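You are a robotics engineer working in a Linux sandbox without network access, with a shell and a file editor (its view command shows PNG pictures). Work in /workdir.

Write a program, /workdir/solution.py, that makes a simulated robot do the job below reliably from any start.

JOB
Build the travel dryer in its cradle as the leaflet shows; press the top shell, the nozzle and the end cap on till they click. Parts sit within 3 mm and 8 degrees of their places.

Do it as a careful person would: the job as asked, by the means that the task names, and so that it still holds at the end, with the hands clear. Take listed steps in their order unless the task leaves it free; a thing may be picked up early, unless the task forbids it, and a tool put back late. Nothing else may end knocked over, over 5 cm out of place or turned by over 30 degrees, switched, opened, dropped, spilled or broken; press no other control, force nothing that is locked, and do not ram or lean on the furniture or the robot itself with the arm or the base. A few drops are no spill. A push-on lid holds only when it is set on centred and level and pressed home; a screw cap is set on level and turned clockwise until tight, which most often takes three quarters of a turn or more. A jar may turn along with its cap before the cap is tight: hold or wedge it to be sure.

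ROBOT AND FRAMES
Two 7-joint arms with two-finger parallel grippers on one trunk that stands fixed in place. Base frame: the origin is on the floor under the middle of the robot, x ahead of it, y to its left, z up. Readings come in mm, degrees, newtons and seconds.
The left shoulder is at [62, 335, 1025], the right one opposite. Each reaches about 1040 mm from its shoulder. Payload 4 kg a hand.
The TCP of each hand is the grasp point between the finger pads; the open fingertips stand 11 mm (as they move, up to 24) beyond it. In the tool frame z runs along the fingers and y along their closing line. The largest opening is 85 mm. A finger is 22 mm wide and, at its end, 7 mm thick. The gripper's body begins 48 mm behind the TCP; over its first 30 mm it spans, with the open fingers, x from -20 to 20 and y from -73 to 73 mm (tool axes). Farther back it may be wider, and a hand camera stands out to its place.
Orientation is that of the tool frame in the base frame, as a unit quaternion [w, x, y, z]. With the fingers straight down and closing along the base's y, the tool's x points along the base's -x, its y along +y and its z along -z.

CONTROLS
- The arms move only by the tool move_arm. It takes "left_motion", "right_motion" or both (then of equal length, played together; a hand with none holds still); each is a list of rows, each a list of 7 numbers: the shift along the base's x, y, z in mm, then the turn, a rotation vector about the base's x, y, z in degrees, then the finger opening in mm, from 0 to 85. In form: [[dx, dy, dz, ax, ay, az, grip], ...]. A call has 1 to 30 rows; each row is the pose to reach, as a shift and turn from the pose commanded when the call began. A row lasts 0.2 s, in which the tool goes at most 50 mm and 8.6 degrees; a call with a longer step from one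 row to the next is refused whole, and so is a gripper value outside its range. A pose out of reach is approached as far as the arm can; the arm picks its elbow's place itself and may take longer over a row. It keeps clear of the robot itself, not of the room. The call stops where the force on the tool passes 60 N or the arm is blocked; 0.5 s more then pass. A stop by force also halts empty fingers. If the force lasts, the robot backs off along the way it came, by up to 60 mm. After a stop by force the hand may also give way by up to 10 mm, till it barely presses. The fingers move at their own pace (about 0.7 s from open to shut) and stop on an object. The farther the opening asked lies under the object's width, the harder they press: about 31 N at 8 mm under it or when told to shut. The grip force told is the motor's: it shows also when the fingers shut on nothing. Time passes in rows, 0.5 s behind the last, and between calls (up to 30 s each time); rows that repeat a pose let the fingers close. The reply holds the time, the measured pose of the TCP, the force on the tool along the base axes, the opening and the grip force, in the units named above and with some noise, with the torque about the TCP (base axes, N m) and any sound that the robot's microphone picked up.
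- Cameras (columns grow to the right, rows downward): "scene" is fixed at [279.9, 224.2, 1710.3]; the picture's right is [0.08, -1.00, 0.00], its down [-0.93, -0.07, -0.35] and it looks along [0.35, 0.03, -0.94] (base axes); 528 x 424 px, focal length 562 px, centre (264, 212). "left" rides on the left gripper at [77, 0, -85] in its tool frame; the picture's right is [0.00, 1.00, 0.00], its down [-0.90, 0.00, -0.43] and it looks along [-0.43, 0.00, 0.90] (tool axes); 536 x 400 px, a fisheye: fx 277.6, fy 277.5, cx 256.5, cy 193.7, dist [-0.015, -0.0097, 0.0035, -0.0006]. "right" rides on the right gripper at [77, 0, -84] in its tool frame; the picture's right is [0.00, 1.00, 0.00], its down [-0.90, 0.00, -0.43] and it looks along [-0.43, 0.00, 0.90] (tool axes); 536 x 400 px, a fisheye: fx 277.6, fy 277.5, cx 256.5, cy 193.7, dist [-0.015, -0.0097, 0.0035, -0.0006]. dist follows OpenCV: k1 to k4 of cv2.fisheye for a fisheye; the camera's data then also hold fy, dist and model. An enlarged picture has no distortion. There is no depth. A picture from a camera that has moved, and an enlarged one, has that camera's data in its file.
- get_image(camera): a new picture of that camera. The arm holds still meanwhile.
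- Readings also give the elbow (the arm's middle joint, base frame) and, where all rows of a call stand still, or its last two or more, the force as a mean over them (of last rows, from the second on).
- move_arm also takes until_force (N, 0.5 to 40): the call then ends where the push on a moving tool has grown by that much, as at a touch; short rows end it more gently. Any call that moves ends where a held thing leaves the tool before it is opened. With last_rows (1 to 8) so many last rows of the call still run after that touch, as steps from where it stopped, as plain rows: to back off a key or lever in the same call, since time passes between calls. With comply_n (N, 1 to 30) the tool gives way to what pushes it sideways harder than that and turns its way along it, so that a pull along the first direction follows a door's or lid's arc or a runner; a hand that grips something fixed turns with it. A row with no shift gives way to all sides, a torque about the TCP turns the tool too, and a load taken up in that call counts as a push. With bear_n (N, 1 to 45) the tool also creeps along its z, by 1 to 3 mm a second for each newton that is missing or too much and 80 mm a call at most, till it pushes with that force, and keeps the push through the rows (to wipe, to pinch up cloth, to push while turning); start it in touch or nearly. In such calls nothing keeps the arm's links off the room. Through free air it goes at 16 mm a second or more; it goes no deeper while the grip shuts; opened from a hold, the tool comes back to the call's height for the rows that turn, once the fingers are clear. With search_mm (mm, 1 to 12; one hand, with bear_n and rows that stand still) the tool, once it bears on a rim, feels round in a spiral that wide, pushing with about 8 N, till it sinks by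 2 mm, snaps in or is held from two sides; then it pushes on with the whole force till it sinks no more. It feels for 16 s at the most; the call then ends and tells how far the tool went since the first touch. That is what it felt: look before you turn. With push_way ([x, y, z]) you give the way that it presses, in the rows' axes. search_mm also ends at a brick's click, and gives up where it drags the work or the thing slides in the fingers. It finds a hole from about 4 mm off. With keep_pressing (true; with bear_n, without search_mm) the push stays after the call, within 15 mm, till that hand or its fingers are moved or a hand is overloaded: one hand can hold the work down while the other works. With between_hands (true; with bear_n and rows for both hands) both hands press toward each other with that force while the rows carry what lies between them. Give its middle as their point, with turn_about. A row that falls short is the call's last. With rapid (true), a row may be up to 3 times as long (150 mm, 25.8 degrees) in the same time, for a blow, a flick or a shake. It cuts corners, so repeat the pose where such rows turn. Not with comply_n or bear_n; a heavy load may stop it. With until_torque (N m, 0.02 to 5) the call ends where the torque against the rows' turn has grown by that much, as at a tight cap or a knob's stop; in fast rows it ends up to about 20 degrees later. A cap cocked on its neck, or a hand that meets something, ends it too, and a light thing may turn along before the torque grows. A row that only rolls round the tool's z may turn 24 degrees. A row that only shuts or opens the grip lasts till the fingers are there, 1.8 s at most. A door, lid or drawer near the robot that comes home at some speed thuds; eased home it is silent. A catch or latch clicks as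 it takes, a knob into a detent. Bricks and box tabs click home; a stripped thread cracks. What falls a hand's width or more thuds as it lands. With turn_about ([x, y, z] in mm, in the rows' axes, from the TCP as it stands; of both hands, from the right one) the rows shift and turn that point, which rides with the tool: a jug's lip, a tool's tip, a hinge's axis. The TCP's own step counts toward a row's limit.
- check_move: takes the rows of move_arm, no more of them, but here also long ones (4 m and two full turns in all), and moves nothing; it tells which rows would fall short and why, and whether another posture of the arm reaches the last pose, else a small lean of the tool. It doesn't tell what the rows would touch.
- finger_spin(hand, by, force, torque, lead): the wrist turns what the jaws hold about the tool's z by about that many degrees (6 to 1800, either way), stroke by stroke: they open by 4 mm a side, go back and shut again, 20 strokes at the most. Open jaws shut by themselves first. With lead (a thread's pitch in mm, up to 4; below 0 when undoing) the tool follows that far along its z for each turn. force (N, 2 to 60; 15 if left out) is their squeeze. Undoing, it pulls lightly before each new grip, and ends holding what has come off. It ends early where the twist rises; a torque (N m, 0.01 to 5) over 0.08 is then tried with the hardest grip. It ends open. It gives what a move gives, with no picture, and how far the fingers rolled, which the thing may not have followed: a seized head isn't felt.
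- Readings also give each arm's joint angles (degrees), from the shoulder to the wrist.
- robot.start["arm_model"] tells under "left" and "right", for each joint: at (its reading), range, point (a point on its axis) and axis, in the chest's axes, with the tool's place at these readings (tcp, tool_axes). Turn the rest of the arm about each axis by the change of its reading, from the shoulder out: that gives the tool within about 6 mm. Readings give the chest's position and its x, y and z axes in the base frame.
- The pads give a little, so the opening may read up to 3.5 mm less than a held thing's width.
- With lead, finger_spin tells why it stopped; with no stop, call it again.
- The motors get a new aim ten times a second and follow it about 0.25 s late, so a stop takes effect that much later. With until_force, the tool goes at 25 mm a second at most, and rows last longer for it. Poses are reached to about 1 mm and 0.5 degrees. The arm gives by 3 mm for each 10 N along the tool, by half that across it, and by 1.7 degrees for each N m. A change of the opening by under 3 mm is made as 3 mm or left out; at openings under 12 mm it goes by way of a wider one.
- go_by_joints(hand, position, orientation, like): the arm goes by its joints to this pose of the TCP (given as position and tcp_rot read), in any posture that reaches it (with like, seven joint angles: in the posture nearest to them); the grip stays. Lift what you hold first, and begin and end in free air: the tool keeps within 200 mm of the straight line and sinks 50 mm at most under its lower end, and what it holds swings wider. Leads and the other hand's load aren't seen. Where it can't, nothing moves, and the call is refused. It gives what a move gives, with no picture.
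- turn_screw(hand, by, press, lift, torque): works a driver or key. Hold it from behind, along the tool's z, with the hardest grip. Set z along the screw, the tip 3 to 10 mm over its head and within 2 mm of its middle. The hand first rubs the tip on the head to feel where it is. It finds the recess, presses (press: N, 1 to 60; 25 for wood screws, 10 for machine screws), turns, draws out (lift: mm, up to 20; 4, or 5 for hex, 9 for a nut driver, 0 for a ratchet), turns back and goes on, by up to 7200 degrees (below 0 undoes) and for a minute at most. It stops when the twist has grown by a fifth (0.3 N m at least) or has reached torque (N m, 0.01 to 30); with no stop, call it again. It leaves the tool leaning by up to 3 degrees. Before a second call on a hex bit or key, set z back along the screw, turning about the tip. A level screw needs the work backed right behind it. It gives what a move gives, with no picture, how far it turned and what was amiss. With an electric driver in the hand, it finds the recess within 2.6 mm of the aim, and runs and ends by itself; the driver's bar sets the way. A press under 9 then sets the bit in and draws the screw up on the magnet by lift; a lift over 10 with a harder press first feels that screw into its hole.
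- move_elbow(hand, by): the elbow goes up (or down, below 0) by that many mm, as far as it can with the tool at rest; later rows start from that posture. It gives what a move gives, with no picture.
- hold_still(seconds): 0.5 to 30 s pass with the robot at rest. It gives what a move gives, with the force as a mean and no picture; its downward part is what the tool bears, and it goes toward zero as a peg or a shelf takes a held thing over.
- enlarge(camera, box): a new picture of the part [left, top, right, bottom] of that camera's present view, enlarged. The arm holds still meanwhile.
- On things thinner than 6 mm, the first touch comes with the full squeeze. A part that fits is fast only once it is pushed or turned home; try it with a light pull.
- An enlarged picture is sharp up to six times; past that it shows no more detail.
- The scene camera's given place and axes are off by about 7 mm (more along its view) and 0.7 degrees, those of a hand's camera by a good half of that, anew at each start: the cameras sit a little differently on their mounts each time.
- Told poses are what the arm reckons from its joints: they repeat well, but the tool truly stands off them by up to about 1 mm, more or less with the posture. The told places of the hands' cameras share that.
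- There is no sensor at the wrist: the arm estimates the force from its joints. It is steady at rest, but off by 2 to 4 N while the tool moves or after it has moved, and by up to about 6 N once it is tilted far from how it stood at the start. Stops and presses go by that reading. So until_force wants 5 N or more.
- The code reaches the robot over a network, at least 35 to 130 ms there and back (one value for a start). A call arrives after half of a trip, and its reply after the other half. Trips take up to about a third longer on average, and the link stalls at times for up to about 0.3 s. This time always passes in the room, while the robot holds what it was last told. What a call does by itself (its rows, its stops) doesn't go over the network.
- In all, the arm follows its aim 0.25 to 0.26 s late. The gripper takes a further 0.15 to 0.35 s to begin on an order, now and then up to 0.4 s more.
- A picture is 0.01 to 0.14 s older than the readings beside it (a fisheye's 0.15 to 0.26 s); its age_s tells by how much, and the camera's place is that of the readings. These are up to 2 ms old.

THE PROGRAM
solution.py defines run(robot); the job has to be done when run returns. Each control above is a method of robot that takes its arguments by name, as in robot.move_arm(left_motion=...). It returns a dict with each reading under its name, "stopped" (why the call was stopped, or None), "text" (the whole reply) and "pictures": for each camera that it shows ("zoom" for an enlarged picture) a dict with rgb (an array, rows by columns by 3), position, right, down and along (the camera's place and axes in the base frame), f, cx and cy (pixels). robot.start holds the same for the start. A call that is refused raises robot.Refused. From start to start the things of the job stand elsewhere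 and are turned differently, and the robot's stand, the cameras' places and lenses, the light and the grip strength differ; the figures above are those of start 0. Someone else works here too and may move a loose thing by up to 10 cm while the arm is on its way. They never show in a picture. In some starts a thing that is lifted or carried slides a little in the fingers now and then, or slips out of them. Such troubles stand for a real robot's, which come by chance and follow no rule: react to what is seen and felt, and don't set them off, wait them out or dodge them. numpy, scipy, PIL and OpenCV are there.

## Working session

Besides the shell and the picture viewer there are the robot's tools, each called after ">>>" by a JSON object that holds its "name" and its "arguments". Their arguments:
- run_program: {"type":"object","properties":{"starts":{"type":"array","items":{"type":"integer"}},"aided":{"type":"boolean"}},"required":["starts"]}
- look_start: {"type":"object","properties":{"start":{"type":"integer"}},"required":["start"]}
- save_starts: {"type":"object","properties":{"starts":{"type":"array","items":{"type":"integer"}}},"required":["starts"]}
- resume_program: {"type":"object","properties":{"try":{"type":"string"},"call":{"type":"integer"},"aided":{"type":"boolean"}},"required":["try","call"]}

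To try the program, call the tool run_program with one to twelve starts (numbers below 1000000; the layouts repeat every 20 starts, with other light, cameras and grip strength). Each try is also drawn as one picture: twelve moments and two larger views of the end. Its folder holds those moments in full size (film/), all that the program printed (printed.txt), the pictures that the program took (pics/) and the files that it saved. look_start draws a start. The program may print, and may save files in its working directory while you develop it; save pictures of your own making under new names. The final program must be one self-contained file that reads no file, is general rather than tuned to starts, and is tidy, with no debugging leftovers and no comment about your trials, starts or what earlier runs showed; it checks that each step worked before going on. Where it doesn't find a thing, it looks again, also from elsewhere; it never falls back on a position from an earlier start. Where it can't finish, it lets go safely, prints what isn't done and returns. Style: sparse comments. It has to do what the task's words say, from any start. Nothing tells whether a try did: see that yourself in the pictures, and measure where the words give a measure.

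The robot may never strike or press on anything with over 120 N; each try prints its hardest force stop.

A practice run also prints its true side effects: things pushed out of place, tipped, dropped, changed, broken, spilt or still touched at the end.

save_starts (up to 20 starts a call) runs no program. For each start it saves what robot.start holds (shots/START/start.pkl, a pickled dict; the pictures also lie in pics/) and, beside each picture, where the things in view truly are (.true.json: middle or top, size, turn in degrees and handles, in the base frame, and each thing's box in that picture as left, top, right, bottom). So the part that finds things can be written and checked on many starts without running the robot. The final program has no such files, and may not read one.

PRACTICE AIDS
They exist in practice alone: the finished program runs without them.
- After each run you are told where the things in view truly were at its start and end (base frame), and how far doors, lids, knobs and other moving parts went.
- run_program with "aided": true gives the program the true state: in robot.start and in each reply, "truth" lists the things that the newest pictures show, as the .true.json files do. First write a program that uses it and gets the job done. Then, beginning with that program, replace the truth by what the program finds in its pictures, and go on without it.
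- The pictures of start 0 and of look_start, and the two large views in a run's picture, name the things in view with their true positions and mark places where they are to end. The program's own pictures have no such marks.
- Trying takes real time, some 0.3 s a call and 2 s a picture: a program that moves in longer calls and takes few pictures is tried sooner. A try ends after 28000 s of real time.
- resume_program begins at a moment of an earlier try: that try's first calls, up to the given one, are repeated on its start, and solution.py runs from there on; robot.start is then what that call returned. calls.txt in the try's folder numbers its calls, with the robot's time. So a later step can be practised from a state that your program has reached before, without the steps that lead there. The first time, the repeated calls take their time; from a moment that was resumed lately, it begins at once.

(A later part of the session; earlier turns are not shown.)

```bash
cd /workdir && ls && wc -l src/*.py && cat src/a_geometry.py
```

```text
ba.py
ba2.py
build.py
dev.py
exp2.py
explib.py
mont.py
pics
poses.pk
rect.py
runs
shots
solution.py
src
start0
t1.py
t10.py
t2.py
t3.py
t4.py
t5.py
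t6.py
t7.py
t8.py
t9.py
v
x1.py
  283 src/a_geometry.py
  331 src/b_vision.py
  146 src/c_arm.py
   52 src/collect.py
  151 src/d_plan.py
  387 src/e_job.py
   51 src/z_debug.py
 1401 total
"""Builds the travel dryer in its cradle with the left arm and its hand camera. Lengths in mm, angles in degrees."""
import itertools
import re
from collections import namedtuple
from dataclasses import dataclass, field
from functools import cache, cached_property

import cv2
import numpy as np
from scipy.ndimage import gaussian_filter1d, maximum_filter, maximum_filter1d
from scipy.spatial import ConvexHull, cKDTree
from scipy.spatial.transform import Rotation

TABLE = 740.0
X, Y, Z = np.eye(3)


# ---------------------------------------------------------------- poses

def rot(vector):
    return Rotation.from_rotvec(np.array(vector, float), degrees=True).as_matrix()


def rotvec(R):
    return Rotation.from_matrix(R[:3, :3]).as_rotvec(degrees=True)


def pose(position=(0, 0, 0), R=np.eye(3)):
    T = np.eye(4)
    T[:3, :3], T[:3, 3] = R, position
    return T


def inv(T):
    return np.linalg.inv(T)


def at(T, points):
    return np.asarray(points, float) @ T[:3, :3].T + T[:3, 3]


def norm(v):
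    return np.linalg.norm(v, axis=-1)


def unit(v):
    return v / np.maximum(norm(v), 1e-9)[..., None]


def dot(a, b):
    return (a * b).sum(-1)


def swing(a, b):
    """Rotation vector of the shortest turn from direction a to direction b."""
    axis = np.cross(a, b)
    return unit(axis) * np.degrees(np.arctan2(norm(axis), a @ b))


def yaw_of(T):
    return np.degrees(np.arctan2(-T[0, 1], T[1, 1]))


def wrap(angle):
    return (angle + 180) % 360 - 180


# ---------------------------------------------------------------- shapes

class Solid:
    """A convex body of one material, with points sampled along its edges and inside it."""

    def __init__(self, points, stuff='black', blunt=0.0, edged=True, spacing=1.5):
        points = np.array(points, float)
        hull = ConvexHull(points)
        self.points, self.volume, self.stuff, self.blunt = points[hull.vertices], hull.volume, stuff, blunt
        self.planes = np.unique(hull.equations.round(3), axis=0)
        samples = []
        for i, facet in enumerate(hull.simplices if edged else []):
            for k, j in enumerate(hull.neighbors[i]):
                n1, n2 = hull.equations[[i, j], :3]
                a, b = points[np.delete(facet, k)]
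                length = norm(b - a) - 3 * blunt
                if j > i and n1 @ n2 < 0.9999 and length > 0:
                    count = max(1, round(length / spacing))
                    for s in (np.arange(count) + 0.5) / count - 0.5:
                        samples.append([(a + b) / 2 + unit(b - a) * length * s, unit(b - a), n1, n2])
        self.edges = np.array(samples).reshape(-1, 4, 3)
        mix = np.random.default_rng(0).dirichlet(np.full(len(self.points), 2.5 / len(self.points)), 40)
        self.spots = mix @ self.points

    def hides(self, eye, points):
        near = self.planes[:, :3] @ eye + self.planes[:, 3] - 0.03
        far = points @ self.planes[:, :3].T + self.planes[:, 3] - 0.03
        with np.errstate(divide='ignore', invalid='ignore'):
            t = near / (near - far)
        enter = np.where(near > 0, np.where(far < near, t, 2), 0).max(1)
        leave = np.where((near <= 0) & (far > 0), t, 1).min(1)
        return enter < leave

    def distance(self, points):
        return (points @ self.planes[:, :3].T + self.planes[:, 3]).max(1)


def corners(xs, ys, zs):
    return np.array(list(itertools.product(xs, ys, zs)), float)


def block(x, y, z, stuff, centre=(0, 0, 0)):
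    return Solid(corners((-x / 2, x / 2), (-y / 2, y / 2), (-z / 2, z / 2)) + centre, stuff, blunt=0.9)


def rings(profile, angles):
    """Points of circles about the y axis; profile lists (y, radius)."""
    a = np.radians(angles)
    return np.vstack([np.stack([r * np.cos(a), np.full(len(a), y), r * np.sin(a)], 1) for y, r in profile])


def turned(profile, stuff, **options):
    return Solid(rings(profile, np.arange(0, 360, 7.5)), stuff, **options)


def octagon(y0, y1, stuff):
    return Solid(rings([(y0, 21.65), (y1, 21.65)], np.arange(22.5, 360, 45)), stuff, blunt=1.2)


def disc(radius, stuff):
    return [turned([(-2.5, radius - 1), (-1.5, radius), (1.5, radius), (2.5, radius - 1)], stuff)]


def half_shell(side):
    """The top (side 1) or bottom (side -1) shell; origin on the barrel's axis, the handle along -x."""
    sections = ([(-73.7, 23.0), (-60.4, 23.0)], [(-60.4, 26.0), (-57.7, 26.0)],
                [(-57.7, 25.2), (-8.8, 29.9), (43.9, 29.9), (59.8, 27.8)],
                [(59.8, 28.5), (62.3, 28.5)], [(62.3, 25.5), (73.7, 25.5)])
    barrel = [Solid(rings(s, side * np.linspace(0, 180, 25)), 'red', spacing=2.5) for s in sections]
    for solid in barrel:
        p, along = solid.edges[:, 0], solid.edges[:, 1]
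        solid.edges = solid.edges[(abs(p[:, 2]) > 0.01) | (abs(along[:, 0]) < 0.9)]
    points = []
    for z, inset in ((0, 0), (8.5, 0), (10.6, 0.4), (12.4, 1.6), (13.6, 3.4), (14, 5.5)):
        for y, first in ((26, 90), (2, 180)):
            for a in np.radians(first + np.arange(0, 91, 30)):
                points.append([-129.7 + (6 - inset) * np.cos(a), y + (6 - inset) * np.sin(a), side * z])
        points += [[-22, -4 + inset, side * z], [-22, 32 - inset, side * z]]
    handle = Solid(points, 'red', spacing=2.5)
    x, y, z = handle.edges[:, 0].T
    notched = (abs(z) < 5) & ((abs(y - 14) < 10) | (y < 0) & ((abs(x + 72) < 12) | (abs(x + 43) < 7)))
    handle.edges = handle.edges[~notched & ((abs(x + 101) > 13) | (side > 0))]
    return barrel + [handle]


def nozzle():
    a = np.radians(np.arange(0, 360, 15))
    slot = np.stack([21 * np.sign(np.cos(a + 1e-3)) + 6 * np.cos(a), np.full(len(a), -40), 6 * np.sin(a)], 1)
    return [turned([(-10, 26), (10, 26)], 'black'),
            Solid(np.vstack([slot, rings([(-10, 26)], np.arange(0, 360, 7.5))]), 'black')]


def rolls(step, end=360):
    return [rot(Y * a) for a in np.arange(0, end, step)]


def flipped(turns):
    return turns + [R @ rot(Z * 180) for R in turns]


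@dataclass(eq=False)
class Part:
    """A part in its own frame, which lies along the shell's axes when the part is seated."""
    name: str
    shape: list
    seat: tuple                 # in the shell's frame
    jaws: list                  # ways to hold it: closing line, width, middle; the first is the one for seating
    depth: float                # how far the fingertips then pass that middle
    alike: list                 # turns that leave it the same
    downs: list                 # sides it can lie on, the proper one first
    racked: bool = False        # it is round, and stands in a rack
    raised: float = 0.0         # how far over the table it rests

    @cached_property
    def points(self):
        return np.vstack([solid.points for solid in self.shape])

    @cached_property
    def cloud(self):
        points = np.vstack([self.points] + [solid.edges[:, 0] for solid in self.shape])
        return points[::len(points) // 400 + 1]

    @cached_property
    def size(self):
        return np.ptp(self.points, axis=0).max()

    @cached_property
    def big(self):
        return self.size > 100

    @cached_property
    def middle(self):
        solids = [solid for solid in self.shape if solid.stuff == self.shape[0].stuff]
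        return np.average([solid.points.mean(0) for solid in solids], 0, [solid.volume for solid in solids])

    def resting(self, down, yaw, place):
        """Its pose on this side with its middle over a place."""
        R = rot(Z * yaw) @ rot(X * 180 if down[2] > 0.99 else swing(down, -Z))
        return pose([*(place - R @ self.middle)[:2], TABLE + self.raised - (self.points @ R[2]).min()], R)

    def spin(self, down):
        """How many of the turns about this direction leave it the same."""
        return sum(R @ down @ down > 0.999 for R in self.alike)

    def upright(self, T):
        return max((T[:3, :3] @ R)[2, 2] for R in self.alike) > 0.98

    def nearest(self, T, to):
        """Of the poses that come to the same as T, the one nearest to another."""
        turn = T[:3, :3].T @ to[:3, :3]
        return T @ pose(R=max(self.alike, key=lambda R: np.vdot(R, turn)))

    def same(self, T, U, mm, degrees):
        return norm(T[:3, 3] - U[:3, 3]) < mm and norm(rotvec(inv(self.nearest(T, U)) @ U)) < degrees


O = np.zeros(3)
SAME = [np.eye(3)]
BOTTOM = Part('bottom shell', half_shell(-1), O, [], 0, SAME, [-Z], raised=15.4)
SCREEN = Part('intake screen', disc(23.5, 'blue'), (0, 54.4, 0), [(Y, 5, O), (X, 47, O)], -7,
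              flipped(rolls(15)), [-Z, Y], True)
GRILLE = Part('mouth grille', disc(21, 'silver'), (0, -52.5, 0), [(Y, 5, O), (X, 42, O)], -7,
              flipped(rolls(15)), [-Z, Y], True)
HEATER = Part('heater', [turned([(-12, 18), (12, 18)], 'coil', edged=False), octagon(-22, -12, 'cream'),
                         octagon(12, 22, 'cream')],
              (0, -20.7, 0), [(X, 40, O), (Y, 44, O)], -1, flipped(rolls(45)), [-Z, Y])
MOTOR = Part('fan motor', [octagon(-11, 11, 'black'), turned([(16, 17), (27.5, 17)], 'white', edged=False),
                           turned([(-11.2, 12), (11.2, 12)], 'silver', edged=False)],
             (0, 18, 0), [(X, 40, O), (Y, 38.5, 8.2 * Y)], -1, rolls(45), [-Z, Y, -Y])
SWITCH = Part('switch block', [block(34, 20, 21, 'white'), block(10, 12, 9, 'silver', -16 * Y)],
              (-72, 14, -0.9), [(X, 34, O), (Y, 32, -6 * Y), (Z, 21, O)], -1, rolls(180), [-Z, X, Y])
BUTTON = Part('cold shot button', [block(13, 20, 21, 'blue'), block(10, 12, 9, 'blue', -16 * Y)],
              (-43, 14, -0.9), [(Y, 32, -6 * Y), (X, 13, O), (Z, 21, O)], -1, rolls(180), [-Z, X, Y])
INLET = Part('cord inlet', [block(16, 24, 21, 'black'),
                            Solid([[x, y, z] for x, y in ((-5.6, 0), (4.4, -5.9), (4.4, 5.9)) for z in (10.55, 10.65)], 'white')],
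             (-125.3, 14, -0.9), [(Y, 24, O), (X, 16, O), (Z, 21, O)], -2, SAME, [-Z, X, -X, Y, -Y, Z])
CAPACITOR = Part('capacitor', [block(12, 22, 21, 'yellow')], (-101, 14, -0.9), [(Y, 22, O), (X, 12, O), (Z, 21, O)], -2,
                 flipped(rolls(180)), [-Z, X, Y])
TOP = Part('top shell', half_shell(1), O, [(Y, 36, np.array([-52, 14, 0]))], -3, SAME, [-Z], raised=6.0)
NOZZLE = Part('nozzle', nozzle(), (0, -70.5, 0), [(R @ X, 52, O) for R in rolls(15, 180)], 6,
              rolls(180), [R @ -Z for R in rolls(22.5, 180)] + [Y], True)
CAP = Part('end cap', [turned([(-11, 28.5), (8.7, 28.5), (11, 26.2)], 'black'),
                       turned([(11, 20), (11.2, 20)], 'holes', edged=False),
                       turned([(-11.2, 20), (-11, 20)], 'hollow', edged=False)],
           (0, 73.5, 0), [(X, 57, O)], 6, rolls(15), [-Z, Y, -Y], True)
INNARDS = [SCREEN, GRILLE, HEATER, MOTOR, SWITCH, BUTTON, INLET, CAPACITOR]
PARTS = INNARDS + [TOP, NOZZLE, CAP]

# In the shell's frame: the cradle, and the room that the leaflet and the next station's things take up.
CRADLE = [Solid(corners(xs, ys, (-46, top)), edged=False) for xs, ys, top in
          (((-41, 41), (-49, -35), -14), ((-41, 41), (43, 57), -14), ((-113, -93), (-15, 43), -3))]
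SURROUNDINGS = [Solid([[x, y, z] for x, z in ((99, -46), (600, -46), (600, 670)) for y in (-900, 400)], edged=False),
                Solid(corners((-50, 100), (-700, -348), (-46, 125)), edged=False)]


def fingertip(opening):
    """How far the fingertips stand beyond the TCP."""
    return np.sqrt(57.5 ** 2 - (opening / 2 - 5.6) ** 2) - 33


def pad_faces(opening):
    """The grey sides of the finger pads that face the hand camera, in the tool frame."""
    zs = fingertip(opening) - np.array([2.6, 36.6])
    return [Solid(corners((10.9, 11), s * (opening / 2 + np.array([1.42, 6.47])), zs), 'silver') for s in (-1, 1)]


def gripper(opening):
    """Boxes (x, y and z ranges in the tool frame) that hold the fingers, the hand and its camera."""
    tip, half = fingertip(opening), opening / 2
    boxes = [((-20, 20), (-71, 71), (-90, -48)), ((-45, 45), (-45, 45), (-200, -85)), ((45, 100), (-30, 30), (-130, -72))]
    for s in (-1, 1):
        boxes += [((-11, 11), (s * half, s * (half + 7)), (tip - 6.5, tip)),
                  ((-11, 11), (s * half, s * (half + 13.5)), (tip - 41, tip - 6.5)),
                  ((-14, 14), (s * half, s * (half + 32)), (tip - 52, tip - 41)),
                  ((-17, 17), (s * min(half, 20), s * max(half + 32, 57)), (-48, tip - 52))]
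    return boxes
```

```bash
cd /workdir && cat src/b_vision.py
```

```text
# ---------------------------------------------------------------- vision

# Mean and spread of log brightness, log red/green and log blue/green, all against the mat's colour.
STUFFS = {
    'mat': ((-0.05, 0.0, 0.0), (0.5, 0.025, 0.025)),
    'wood': ((0.1, 0.28, -0.27), (0.4, 0.05, 0.06)),
    'red': ((-0.6, 0.85, 0.03), (0.45, 0.3, 0.08)),
    'blue': ((-0.4, -0.27, 0.3), (0.45, 0.12, 0.09)),
    'yellow': ((-0.15, 0.27, -0.8), (0.4, 0.07, 0.22)),
    'black': ((-1.1, 0.09, -0.04), (0.45, 0.04, 0.03)),
    'white': ((0.3, 0.11, -0.06), (0.4, 0.03, 0.025)),
    'cream': ((0.1, 0.135, -0.115), (0.45, 0.03, 0.03)),
    'silver': ((-0.25, 0.085, -0.035), (0.3, 0.03, 0.025)),
    'coil': ((-0.7, 0.18, -0.18), (0.45, 0.04, 0.045)),
}
TINTS = {'red': (1.0, -0.7, -0.3), 'blue': (-0.9, -0.1, 1.0), 'yellow': (0.4, 0.6, -1.0)}

# Points on edges: place, direction, the way out across the edge, how far to trust it, the material if it is an outline.
Edges = namedtuple('Edges', 'place along across trust stuff')


@dataclass
class Lens:
    """What is learnt about the hand camera: its place against the told one, and the mat's colour in it."""
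    mount: np.ndarray
    mat: np.ndarray = field(default_factory=lambda: np.full(3, 120.0))


class View:
    """An enlarged picture of the hand camera."""

    def __init__(self, picture, tcp, opening, lens):
        self.rgb = cv2.GaussianBlur(picture['rgb'].astype(np.float32), (0, 0), 0.7)
        self.tone = np.sqrt(self.rgb)
        self.f, self.centre = picture['f'], np.array([picture['cx'], picture['cy']]) - 0.5
        self.told = pose(tcp[:3, 3], np.stack([picture[k] for k in ('right', 'down', 'along')], 1))
        self.tcp, self.opening, self.lens, self.slants = tcp, opening, lens, {}
        self.hand = [Solid(corners(*box), edged=False) for box in gripper(opening)[:1] + gripper(opening)[3:]]

    @property
    def camera(self):
        return self.told @ self.lens.mount

    @cached_property
    def colours(self):
        r, g, b = cv2.split(np.log(cv2.GaussianBlur(self.rgb, (0, 0), 1.0) / self.lens.mat.astype(np.float32) + 0.08))
        return cv2.merge([(r + g + b) / 3, r - g, b - g])

    @cached_property
    def stuff(self):
        """For each material, how well each pixel's colour fits it against the best-fitting one (0 to 1)."""
        odds = {name: (1 + (((self.colours - np.float32(mean)) / np.float32(spread)) ** 2).sum(2) / 5) ** -4
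                for name, (mean, spread) in STUFFS.items()}
        best = np.maximum(np.max(list(odds.values()), 0), 1e-3)
        maps = {name: (value / best) ** 0.7 for name, value in odds.items()}
        for name in 'cream', 'silver':
            maps[name] = np.maximum(maps[name], 0.7 * maps['white'])
        light = np.log(self.blur(self.rgb.mean(2), 0.4) / self.lens.mat.mean() + 0.15).astype(np.float32)
        rough = np.clip(self.blur(abs(light - self.blur(light, 1.5)), 2) / 0.05 - 0.5, 0, 1)
        return maps | {'holes': maps['black'] * rough, 'hollow': maps['black'] * (1 - rough)}

    @cached_property
    def grain(self):
        """Pixels per mm on the table in the middle of the picture."""
        return self.f / norm(self.on_plane(np.array(self.rgb.shape[1::-1]) / 2, TABLE + 10) - self.camera[:3, 3])

    def blur(self, image, mm):
        return cv2.GaussianBlur(image, (0, 0), mm * self.grain)

    def slant(self, mm):
        """The direction of the picture's edges, as cosine and sine of the doubled angle, fading where they are faint."""
        if mm not in self.slants:
            tone = self.blur(self.tone, 0.4)
            gx, gy = (cv2.Sobel(tone, cv2.CV_32F, *d) * max(1, 0.5 * self.grain) / 8 for d in ((1, 0), (0, 1)))
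            xx, yy, xy = (self.blur(g.sum(2), mm) for g in (gx * gx, gy * gy, gx * gy))
            self.slants[mm] = cv2.merge([xx - yy, 2 * xy]) / (xx + yy + 0.02)[..., None]
        return self.slants[mm]

    def project(self, points):
        local = at(inv(self.camera), points)
        return self.f * local[..., :2] / np.maximum(local[..., 2:], 1) + self.centre

    def inside(self, pixels, margin=2):
        return ((pixels > margin) & (pixels < np.array(self.rgb.shape[1::-1]) - 1 - margin)).all(-1)

    def on_plane(self, pixels, height):
        C = self.camera
        rays = ((np.asarray(pixels, float) - self.centre) / self.f) @ C[:3, :2].T + C[:3, 2]
        return C[:3, 3] + rays * ((height - C[2, 3]) / np.minimum(rays[..., 2], -0.05))[..., None]

    def sample(self, image, points):
        pixels = self.project(points).astype(np.float32)
        return cv2.remap(image, pixels, None, cv2.INTER_LINEAR, borderMode=cv2.BORDER_REPLICATE)

    def hidden(self, points, things):
        hidden = np.zeros(len(points), bool)
        for solids, T in things:
            eye, local = at(inv(T), self.camera[:3, 3]), at(inv(T), points)
            for solid in solids:
                hidden |= solid.hides(eye, local)
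        return hidden

    def edges(self, shape, T, others):
        """The shape's edge points in sight. Unless others is None, the hand and these things may hide some."""
        found, eye = [], at(inv(T), self.camera[:3, 3])
        for solid in shape:
            p, along, n1, n2 = solid.edges.transpose(1, 0, 2)
            sight = unit(eye - p)
            front1, front2 = dot(n1, sight), dot(n2, sight)
            outline = front1 * front2 < 0
            keep = (outline | ((front1 > 0) & (front2 > 0) & (dot(n1, n2) < 0.8))) & (abs(dot(along, sight)) < 0.95)
            grazed = (np.maximum(front1, front2) < 0.35) & (solid.stuff == 'red')
            trust = np.where(outline & ~grazed, 1, 0.2)
            p, along, n1, n2, sight, outline, trust = (a[keep] for a in (p, along, n1, n2, sight, outline, trust))
            across = unit(np.cross(along, sight))
            across *= np.sign(dot(across, n1 + n2) + 1e-9)[:, None]
            bulge = np.where(outline[:, None], across, unit(n1 + n2))
            p = p + solid.blunt * (bulge - (n1 + n2) / (1 + dot(n1, n2))[:, None])
            keep = np.ones(len(p), bool)
            for other in shape:
                if other is not solid:
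                    keep &= ~other.hides(eye, p)
            found.append([a[keep] for a in (at(T, p), along @ T[:3, :3].T, across @ T[:3, :3].T, trust,
                                            np.where(outline, solid.stuff, ''))])
        found = Edges(*map(np.concatenate, zip(*found)))
        pixels, outline = self.project(found.place), found.stuff != ''
        apart = cKDTree(pixels[outline]).query(pixels)[0] * norm(found.place - self.camera[:3, 3]) / self.f
        keep = self.inside(pixels, 4) & (outline | (apart > 2.5))
        if others is not None:
            keep &= ~self.hidden(found.place, [(self.hand, self.tcp), *others])
        return Edges(*(a[keep] for a in found))

    def spots(self, shape, T, others=()):
        """For each solid in sight, its material and the points that should show it."""
        found = []
        for solid in shape:
            points = at(T, solid.spots)
            rest = [other for other in shape if other is not solid]
            points = points[~self.hidden(points, [(rest, T), *others])]
            grazed = solid.stuff in ('holes', 'hollow') and abs(unit(self.camera[:3, 3] - T[:3, 3]) @ T[:3, 1]) < 0.6
            if len(points) > 3 and not grazed:
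                found.append((solid.stuff, points))
        return found

    def nearest_edges(self, edges, reach):
        """How far out from each edge point the picture's edge lies, how clear it is (0 to 1), and a pixel's size."""
        p, along, across, _, stuffs = edges
        pixel = np.median(norm(p - self.camera[:3, 3])) / self.f
        step = max(reach / 7, 0.6 * pixel)
        s = np.arange(-20, 21) * step
        lines = p[:, None] + s[:, None] * across[:, None]
        profile = sum(self.sample(self.tone, lines + k * max(0.5, pixel) * along[:, None]) for k in (-1, 0, 1)) / 3
        width = max(1.0, 1.2 * pixel / step)
        fall = -gaussian_filter1d(profile, width, axis=1, order=1, mode='nearest') * width
        slope, gate = norm(fall), np.ones(fall.shape[:2])
        side = max(0.8, 2.5 * pixel, step) * across[:, None]
        for name in set(stuffs) - {''}:
            rows = stuffs == name
            within, without = (self.sample(self.stuff[name], lines[rows] + k * side[rows]) for k in (-1, 1))
            gate[rows] = 0.2 + np.clip(within - without, 0, 1)
            if name in TINTS:
                gate[rows] *= 0.15 + np.clip(2 * unit(fall[rows]) @ TINTS[name], 0, 1)
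        peak = slope * gate * (slope == maximum_filter1d(slope, 3, axis=1))
        best = np.clip((peak * np.exp(-0.5 * (s / max(reach, 1.5 * pixel)) ** 2)).argmax(1), 1, 39)
        a, b, c = (slope[np.arange(len(p)), best + k] for k in (-1, 0, 1))
        offset = s[best] + step * np.clip(0.5 * (a - c) / np.minimum(a - 2 * b + c, -1e-6), -1, 1)
        return offset, b ** 2 / (b ** 2 + 0.12 ** 2), pixel


def fit(shape, T, views, freedom, reach=3.0, others=(), axes=np.eye(3)):
    """Moves a shape onto its edges in the views. freedom: how far it may shift along and turn about the axes.
    Returns the pose and the share of its edges that were met."""
    prior = np.maximum(freedom, 1e-3) ** -2.0
    total, share = np.zeros(6), 0.0
    for scale in np.r_[np.geomspace(reach, min(reach, 0.4), 6), 0.3, 0.3]:
        rows = []
        for view in views:
            edges = p, _, across, trust, _ = view.edges(shape, T, others)
            if len(p) >= 5:
                offset, clear, pixel = view.nearest_edges(edges, scale)
                weight = clear * trust * min(1, 50 / len(p)) / max(0.2, 0.5 * pixel, 0.3 * scale) ** 2
                met = clear * np.exp(-0.5 * (offset / max(0.5, pixel)) ** 2)
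                rows.append(np.column_stack([across @ axes, np.radians(np.cross(p - T[:3, 3], across)) @ axes,
                                             offset, weight, met, trust]))
        if not rows:
            return T, 0.0
        rows = np.vstack(rows)
        A, (offset, weight, met, trust) = rows[:, :6], rows[:, 6:].T
        share, change = np.average(met, weights=trust), np.zeros(6)
        for _ in range(4):
            robust = weight / (1 + ((offset - A @ change) / scale) ** 2)
            change = np.linalg.solve(A.T @ (A * robust[:, None]) + np.diag(prior), A.T @ (offset * robust) - prior * total)
        total += change
        T = pose(T[:3, 3] + axes @ change[:3], rot(axes @ change[3:6]) @ T[:3, :3])
    return T, share


def calibrate(view):
    """Corrects the camera's mount so that the finger pads are seen where they are. Returns the share of edges met."""
    pads, freedom, axes = pad_faces(view.opening), [8, 8, 8, 0.5, 0.5, 0.5], view.camera[:3, :3]
    starts = [pose(axes @ shift) @ view.tcp for shift in corners((-4, 0, 4), (-4, 4), (-7, 0, 7))]
    seen, _ = max((fit(pads, T, [view], freedom, 3, None, axes) for T in starts), key=lambda found: found[1])
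    seen, share = fit(pads, seen, [view], freedom, 1, None, axes)
    view.lens.mount = inv(view.told) @ view.tcp @ inv(seen) @ view.camera
    return share


def likeness(view, shape, T, others=(), shifts=np.zeros((1, 2))):
    """How well the colours in the picture suit the shape, for each shift of it in pixels."""
    means = []
    for stuff, points in view.spots(shape, T, others):
        pixels = view.project(points)
        pixels = pixels[view.inside(pixels)]
        if len(pixels):
            where = (shifts[:, None] + pixels).astype(np.float32)
            means.append(0.1 + 0.9 * cv2.remap(view.stuff[stuff], where, None, cv2.INTER_LINEAR).mean(1))
    return np.exp(np.log(means).mean(0)) if means else np.zeros(len(shifts))


def blobs(view, part, height):
    """Places at this height where the picture has a patch of the part's colour and size, the plainest first."""
    small = cv2.resize(view.stuff[part.shape[0].stuff], None, fx=0.25, fy=0.25, interpolation=cv2.INTER_AREA)
    patch = view.blur(small, part.size / 18) - 0.8 * view.blur(small, part.size / 9)
    rows, columns = np.nonzero((patch == maximum_filter(patch, 5)) & (patch > 0.06))
    order = np.argsort(-patch[rows, columns])
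    return view.on_plane(4 * np.stack([columns, rows], 1)[order] + 1.5, height)


def guesses(view, part, poses):
    """Slides each pose across the picture to where it suits best. Returns them, the best first."""
    steps, step = (np.arange(-12, 13), 3.0) if part.big else (np.arange(-8, 9), 1.2)
    shifts, found = corners(steps, steps, [0])[:, :2] * step * view.grain, []
    slant = view.slant(0.8 * step)
    for T in poses:
        edges = view.edges(part.shape, T, None)
        if len(edges.place) < 10:
            continue
        place, along = (a[::len(a) // 100 + 1] for a in edges[:2])
        pixels = view.project(place)
        dx, dy = unit(view.project(place + along) - pixels).T
        met = cv2.remap(slant, (shifts[:, None] + pixels).astype(np.float32), None, cv2.INTER_LINEAR)
        met = np.maximum(met[..., 0] * (dy * dy - dx * dx) - met[..., 1] * 2 * dx * dy, 0).mean(1)
        score = (0.1 + met) * likeness(view, part.shape, T, (), shifts)
        found.append((score.max(), pose(view.on_plane(view.project(T[:3, 3]) + shifts[score.argmax()], T[2, 3]), T[:3, :3])))
    return [T for _, T in sorted(found, key=lambda guess: -guess[0])]


RACKS = [Solid(corners((0, 2000), (-2000, 2000), (TABLE - 5, TABLE + 8.5)), edged=False)], np.eye(4)


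def rate(view, part, T, others, share):
    """How well the picture bears out the part at T (0 to 1), and how much of it the picture shows."""
    seen = len(view.edges(part.shape, T, others).place) / max(len(view.edges(part.shape, T, None).place), 1)
    whole = view.inside(view.project(at(T, part.points))).mean()
    return share * likeness(view, part.shape, T, [(view.hand, view.tcp), *others])[0], seen * whole ** 2


def settle(view, part, T, others, reach=2.0):
    """Fits a part that rests about at T. Returns its pose, how well that fits, and how much of it shows."""
    freedom, axes = [5, 5, 0, 0, 0, 8], np.eye(3)
    if part.big:
        freedom = [8, 8, 4, 4, 4, 5] if part is TOP else [8, 8, 0, 0, 0, 5]
        T, _ = fit(part.shape, T, [view], freedom, 3 * reach, others)
    elif part.racked and abs(T[2, 1]) < 0.5:
        others, axes = [*others, RACKS], rot(Z * yaw_of(T))
        freedom = [5, 5, 0.2, 1, 10 if part is NOZZLE else 0, 8]
    T, share = fit(part.shape, T, [view], freedom, reach, others, axes)
    return T, *rate(view, part, T, others, share)


Sighting = namedtuple('Sighting', 'sure part pose')


def confirm(views, part, T, others):
    """Tries a pose on all the views that would show it."""
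    fits = []
    for view in views:
        if view.inside(view.project(T[:3, 3])):
            U, good, shown = settle(view, part, T, others)
            near = np.exp(-(max(0, norm(U[:3, 3] - T[:3, 3]) - 3) / 3) ** 2)
            fits.append((good * near, shown * view.grain / max(v.grain for v in views), U))
    if not fits:
        return Sighting(0.0, part, T)
    sure = sum(good * weight for good, weight, _ in fits) / max(sum(weight for _, weight, _ in fits), 0.45)
    return Sighting(sure * usual(part, T), part, max(fits, key=lambda f: f[0] * f[1])[2])


def sightings(views, part, allowed, others, downs, expected=()):
    """Where the part may rest, as expected or on one of these sides; the surest first."""
    found = [confirm(views, part, T, others) for T in expected]
    for view, down in itertools.product(views, downs):
        middle = part.resting(down, 0, O)
        places = [p for p in blobs(view, part, at(middle, part.middle)[2]) if allowed(p) and not view.hidden(p[None], others)]
        yaws = np.arange(0, 360 / part.spin(down), 7.5 if part.big else 15)
        poses = [part.resting(down, yaw, place) for place in places[:2 if part.big else 6] for yaw in yaws]
        for T in distinct(part, guesses(view, part, poses), 4):
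            T, good, _ = settle(view, part, T, others)
            if good > 0.3 and allowed(T[:3, 3]) and not any(part.same(T, s.pose, 3, 8) for s in found):
                found.append(confirm(views, part, T, others))
    return sorted(found, key=lambda s: -s.sure)


def usual(part, T):
    """Less than 1 for a pose in which the part isn't laid out."""
    R = part.nearest(T, np.eye(4))
    return 1.0 if (np.trace(R[:3, :3]) > 2.8 if part.racked else part.upright(T)) else 0.88


def distinct(part, poses, count):
    kept = []
    for T in poses:
        if len(kept) < count and not any(part.same(T, U, 0.2 * part.size, 20) for U in kept):
            kept.append(T)
    return kept


def overlap(a, b):
    """Whether two sightings claim the same room."""
    spots = at(inv(b.pose) @ a.pose, np.vstack([solid.spots for solid in a.part.shape]))
    return np.mean(np.min([solid.distance(spots) for solid in b.part.shape], 0) < 0) > 0.15


def agreed(found, least=0.35):
    """Gives each part its surest sighting that no surer one contradicts."""
    kept = []
    for s in sorted(found, key=lambda s: -s.sure):
        if s.sure > least and not any(k.part is s.part or overlap(k, s) or overlap(s, k) for k in kept):
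            kept.append(s)
    return kept
```

```bash
cd /workdir && cat src/c_arm.py src/d_plan.py
```

```text
# ---------------------------------------------------------------- the arm

SHOULDER = np.array([62.0, 335.0, 1025.0])
DOWN = np.diag([1.0, -1.0, -1.0])


class Mishap(Exception):
    """A step didn't go as planned."""


def outward(T):
    x, y, _ = T[:3, 3] - SHOULDER
    return np.degrees(np.arctan2(y, x))


def stance(T, near=None):
    """A hand pose as its place, the camera's heading and a lean. Paths are straight lines in these numbers."""
    lean = swing(-Z, T[:3, 2])
    x, y, _ = rot(-lean) @ T[:3, 0]
    near = outward(T) if near is None else near
    return np.r_[T[:3, 3], near + wrap(np.degrees(np.arctan2(y, x)) - near), lean]


def hand_pose(numbers):
    return pose(numbers[:3], rot(numbers[4:]) @ rot(Z * numbers[3]) @ DOWN)


def between(a, b, mm, degrees):
    d = b - a
    count = int(np.ceil(max(1, norm(d[:3]) / mm, (abs(d[3]) + norm(d[4:])) / degrees)))
    return [hand_pose(a + d * k / count) for k in range(1, count + 1)]


def in_reach(T):
    return norm(at(T, -309.5 * Z) - SHOULDER) < 727 and abs(stance(T)[3] - outward(T)) < 167


def shifted(T, by):
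    return pose(by) @ T


def backed(T, mm):
    return T @ pose(-mm * Z)


def lifted(T, height):
    return shifted(T, Z * max(0, height - T[2, 3]))


class Arm:
    """The left arm with its gripper and camera."""

    def __init__(self, robot):
        self.robot, self.grip, self.sounds = robot, 85.0, []
        self.read(robot.start)
        self.fisheye = picture = robot.start['pictures']['left']
        camera = pose(picture['position'], np.stack([picture[k] for k in ('right', 'down', 'along')], 1))
        self.eye = inv(self.tcp) @ camera
        self.lens = Lens(pose(self.eye[:3, :3].T @ self.eye[:3, 3]))

    def read(self, reply):
        self.tcp = pose(reply['left_position'], Rotation.from_quat(np.roll(reply['left_tcp_rot'], -1)).as_matrix())
        self.stance = stance(self.tcp, outward(self.tcp) - reply['left_joint angles'][6])
        self.opening = min(85.0, reply['left_grip_width'])
        self.force = np.array(reply['left_wrist_force'])
        self.sounds += re.findall('snap|pop|thud', reply['text'].partition('heard')[2])

    def play(self, rows, **options):
        """Plays rows of a shift and a turn. Returns why they were stopped, if they were."""
        reply = self.robot.move_arm(left_motion=[[*map(float, row), float(self.grip)] for row in rows], **options)
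        self.read(reply)
        trace(self, rows, options, reply) #D
        if 'left the tool' in (reply['stopped'] or ''):
            raise Mishap('it slipped from the fingers')
        return reply['stopped']

    def rows(self, poses):
        return [[*(T - self.tcp)[:3, 3], *rotvec(T @ inv(self.tcp))] for T in poses]

    def go(self, T, step=45, within=3):
        for _ in range(5):
            poses = between(self.stance, stance(T), step, 8)
            stopped = self.play(self.rows(poses[:20] + [poses[:20][-1]]))
            if stopped:
                break
            if len(poses) <= 20 and norm(self.tcp[:3, 3] - T[:3, 3]) < within:
                return
        raise Mishap(f'the hand fell short ({stopped or "out of reach"})')

    def go_exactly(self, T):
        for _ in range(3):
            self.go(T, 20)
            if norm(self.tcp[:2, 3] - T[:2, 3]) < 0.3:
                break

    def touch(self, T, force=6):
        """Goes toward T till something is in the way. Returns how far it is short of it."""
        self.play(self.rows(between(self.stance, stance(T), 5, 2)), until_force=force)
        return max(0, (self.tcp - T)[2, 3])

    def travel(self, T, height=TABLE + 125, step=45):
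        """Goes to T by way of this height of the TCP."""
        for U in lifted(self.tcp, height), lifted(T, height), T:
            if norm(U[:3, 3] - self.tcp[:3, 3]) > 3 or norm(rotvec(U @ inv(self.tcp))) > 2:
                self.go(U, step)

        self.grip = np.clip(opening, 0, 85)
        self.play([np.zeros(6)] * 3)

    def can_follow(self, poses):
        stances = [self.stance] + [stance(T) for T in poses]
        path = [T for a, b in zip(stances, stances[1:]) for T in between(a, b, 150, 60)]
        try:
            text = self.robot.check_move(left_motion=[[*map(float, row), 85] for row in self.rows(path)])['text']
        except self.robot.Refused:
            return all(map(in_reach, poses))
        if 'every row is in reach' not in text: print('   check:', text[:300]) #D
        return 'every row is in reach' in text

    def view(self, place, radius):
        """An enlarged picture of what lies within this radius of a place."""
        sight, f = at(inv(self.tcp @ self.eye), place), self.fisheye['f']
        middle = unit(sight[:2]) * f * np.arctan2(norm(sight[:2]), sight[2]) + [self.fisheye['cx'], self.fisheye['cy']]
        half = np.clip(f * np.arctan(radius / norm(sight)), 45, 180)
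        middle = np.clip(middle, half, np.array(self.fisheye['rgb'].shape[1::-1]) - half)
        reply = self.robot.enlarge(camera='left', box=[int(v) for v in np.r_[middle - half, middle + half]])
        keep(self, reply) #D
        return View(reply['pictures']['zoom'], self.tcp, self.opening, self.lens)

    def look(self, place, distance, radius, heading=0):
        """Points the fingers at a place from above, leaning as far as the reach needs, and takes a view."""
        out = unit((place - SHOULDER) * [1, 1, 0])
        for lean in range(0, 50, 4):
            T = backed(hand_pose(np.r_[place, heading, lean * np.cross(out, Z)]), distance)
            if in_reach(shifted(T, 6 * out)):
                break
        self.grip = 85
        self.travel(T, max(TABLE + 125, min(T[2, 3], self.tcp[2, 3])))
        return self.view(place, radius)

    def park_other(self):
        shift = np.array([380, -420, 1080]) - self.robot.start['right_position']
        self.read(self.robot.move_arm(right_motion=[[*map(float, shift * k / 16), 0, 0, 0, 85] for k in range(1, 17)]))


# ---------------------------------------------------------------- planning

PLAY = 8            # how much wider than a part the fingers come down round it
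STANDOFF = 65       # how far short of a grasp the hand stops for a last look

# The hand's pose in the part's frame, and the width between its pads.
Grasp = namedtuple('Grasp', 'hand width')
# The part's pose at the start and the end; it has no end if it is to be seated.
Plan = namedtuple('Plan', 'grasp start end')


@cache
def hand_points(opening):
    points = []
    for box in gripper(opening):
        spacing = 5 + max(0, -max(box[2])) / 5
        grid = corners(*(np.linspace(a, b, int(abs(b - a) / spacing) + 2) for a, b in box))
        points.append(grid[(grid[:, :, None] == np.array(box)).any((1, 2))])
    return np.vstack(points)


def clearance(points, things, most=12.0):
    for shape, T in things:
        local = at(inv(T), points)
        for solid in shape:
            near = local[((local > solid.points.min(0) - most) & (local < solid.points.max(0) + most)).all(1)]
            if len(near):
                most = min(most, solid.distance(near).min())
            if most < 0:
                return most
    return most


def grasp(line, way, width, middle, depth, side=0):
    x = np.cross(line, way)
    return Grasp(pose(middle + way * (depth - fingertip(width)) + side * x, np.column_stack([x, line, way])), width)


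def strain(T, held, things):
    """How awkward it is for the hand to come to this grasp of a part at T; infinite if it can't."""
    hand = T @ held.hand
    if hand[2, 2] > -0.45 or not all(map(in_reach, (hand, backed(hand, STANDOFF), shifted(hand, 60 * Z)))):
        return np.inf
    points = hand_points(min(85, round(held.width) + PLAY))
    if at(hand, points)[:, 2].min() < TABLE + 0.5:
        return np.inf
    room = min(clearance(at(backed(hand, back), points), things, 4) for back in (0, 20, 45))
    numbers = stance(hand)
    return np.inf if room < 0.3 else 4 - room + norm(numbers[4:]) / 10 + abs(numbers[3] - outward(hand)) / 200


@cache
def seating_grasps(part):
    line, width, middle = part.jaws[0]
    return [grasp(sign * line, rot(line * pitch) @ -Z, width, middle, part.depth - abs(pitch) / 6)
            for sign in (1, -1) for pitch in (0, 6, -6)]


def seating_plans(part, T, seat, things):
    """Grasps in which the part can go from T straight to its seat, each with its cost."""
    found = []
    for held in seating_grasps(part):
        hand = seat @ held.hand
        # An end piece is held with the camera on its far side, from where the shell is seen too.
        if part in (NOZZLE, CAP) and held.hand[1, 0] * part.seat[1] < 0 or not in_reach(shifted(hand, 45 * Z)):
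            continue
        for R in part.alike:
            start = T @ pose(R=R)
            if start[2, 2] > 0.75 and (cost := strain(start, held, [*things, (part.shape, T)])) < np.inf:
                found.append((cost + norm(stance(hand)[4:]) / 10, Plan(held, start, None)))
    return found


def once(vectors):
    return list({tuple(v.round(2) + 0.0): v for v in vectors}.values())


@cache
def all_grips(part):
    """Every closing line and way in, with the width, the middle and the rank of that way to hold it."""
    grips = {}
    for rank, (line, width, middle) in enumerate(part.jaws):
        first = unit(np.cross(line, Y if abs(line[1]) < 0.9 else X))
        for R, sign in itertools.product(part.alike, (1, -1)):
            grips.setdefault(tuple((sign * R @ line).round(2) + 0.0), [
                (sign * R @ line, R @ rot(line * angle) @ first, width, R @ middle, min(rank, 2)) for angle in np.arange(0, 360, 7.5)])
    return sum(grips.values(), [])


def lying(part, down, home):
    """A pose of the part on this side; a round one stands in its rack."""
    if not part.racked:
        return part.resting(down, 0, O)
    return pose(home[:3, 3], rot(Z * yaw_of(home)) @ rot(Y * np.degrees(np.arctan2(down[0], -down[2]))))


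def turnings(part, T, home):
    """Grasps in which the part can be put down on some side, those that help the most first."""
    proper = np.array([R @ -Z for R in part.alike])
    downs = [R @ -Z for R in rolls(15)] if part.racked else once(R @ d for R in part.alike for d in part.downs)
    sides = [(down, lying(part, down, home), np.degrees(np.arccos(min(1, (proper @ down).max())))) for down in downs]
    offsets = np.array([(6, 0), (6, 5), (6, -5), *itertools.product((3, 0.7, -1.5), (0, 7, -7)), (0.7, 10), (0.7, -10)])
    cover = np.minimum(offsets[:, 0], 11 - abs(offsets[:, 1]))
    found = []
    for line, way, width, middle, rank in all_grips(part):
        if T[2, :3] @ way > -0.45:
            continue
        across = np.cross(line, way)
        tips = middle + offsets @ [way, across]

        def over_table(U):
            return at(U, tips)[:, 2] - 11 * abs(U[2, :3] @ across) - (width / 2 + 7) * abs(U[2, :3] @ line) - TABLE

        for down, end, amiss in sides:
            if way @ down < 0.45 or abs(line @ down) > 0.51:
                continue
            lean = 2 + T[2, :3] @ way - way @ down + abs(line @ down) + abs(T[2, :3] @ line)
            for k in np.nonzero(np.minimum(over_table(T), over_table(end)) > 0.8)[0]:
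                cost = amiss / 5 + 4 * lean + rank / 2 - min(cover[k], 5) / 2 + abs(offsets[k, 1]) / 20
                found.append((cost, (line, way, width, middle, *offsets[k]), down, amiss))
    for _, grip, down, amiss in sorted(found, key=lambda entry: entry[0]):
        yield grasp(*grip), down, amiss


def moving_plans(part, T, seat, things, spots, home):
    """Ways to put the part down where and how it is better to get at."""
    for held, down, amiss in turnings(part, T, home):
        cost = strain(T, held, [*things, (part.shape, T)])
        if cost == np.inf:
            continue
        ends = [lying(part, down, home)] if part.racked else [
            part.resting(down, yaw, spot) for spot in spots for yaw in range(0, 360, 30)]
        ends.sort(key=lambda end: norm(end[:2, 3] - T[:2, 3]) + norm(rotvec(end @ inv(T))) / 2)
        for end in ends:
            if (clearance(at(end, part.cloud), things) > 2 and strain(end, held, things) < 8 + 9 * part.racked
                    and (amiss > 1 or any(plan[0] < 1.5 + 9 * part.racked for plan in seating_plans(part, end, seat, things)))):
                yield Plan(held, T, end)
                break


def carrying_height(start, end, points, things):
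    """The lowest height of the TCP at which these points of the tool frame pass clear from start to end."""
    lowest = max(start[2, 3], end[2, 3]) + 15
    for height in lowest + np.arange(0, 150, 8):
        a, b = stance(lifted(start, height)), stance(lifted(end, height))
        clouds = (at(T, points) for T in [hand_pose(a), *between(a, b, 15, 8)])
        if all(cloud[:, 2].min() > TABLE + 14 and clearance(cloud, things, 7) >= 7 for cloud in clouds):
            return height
    return lowest + 80
```

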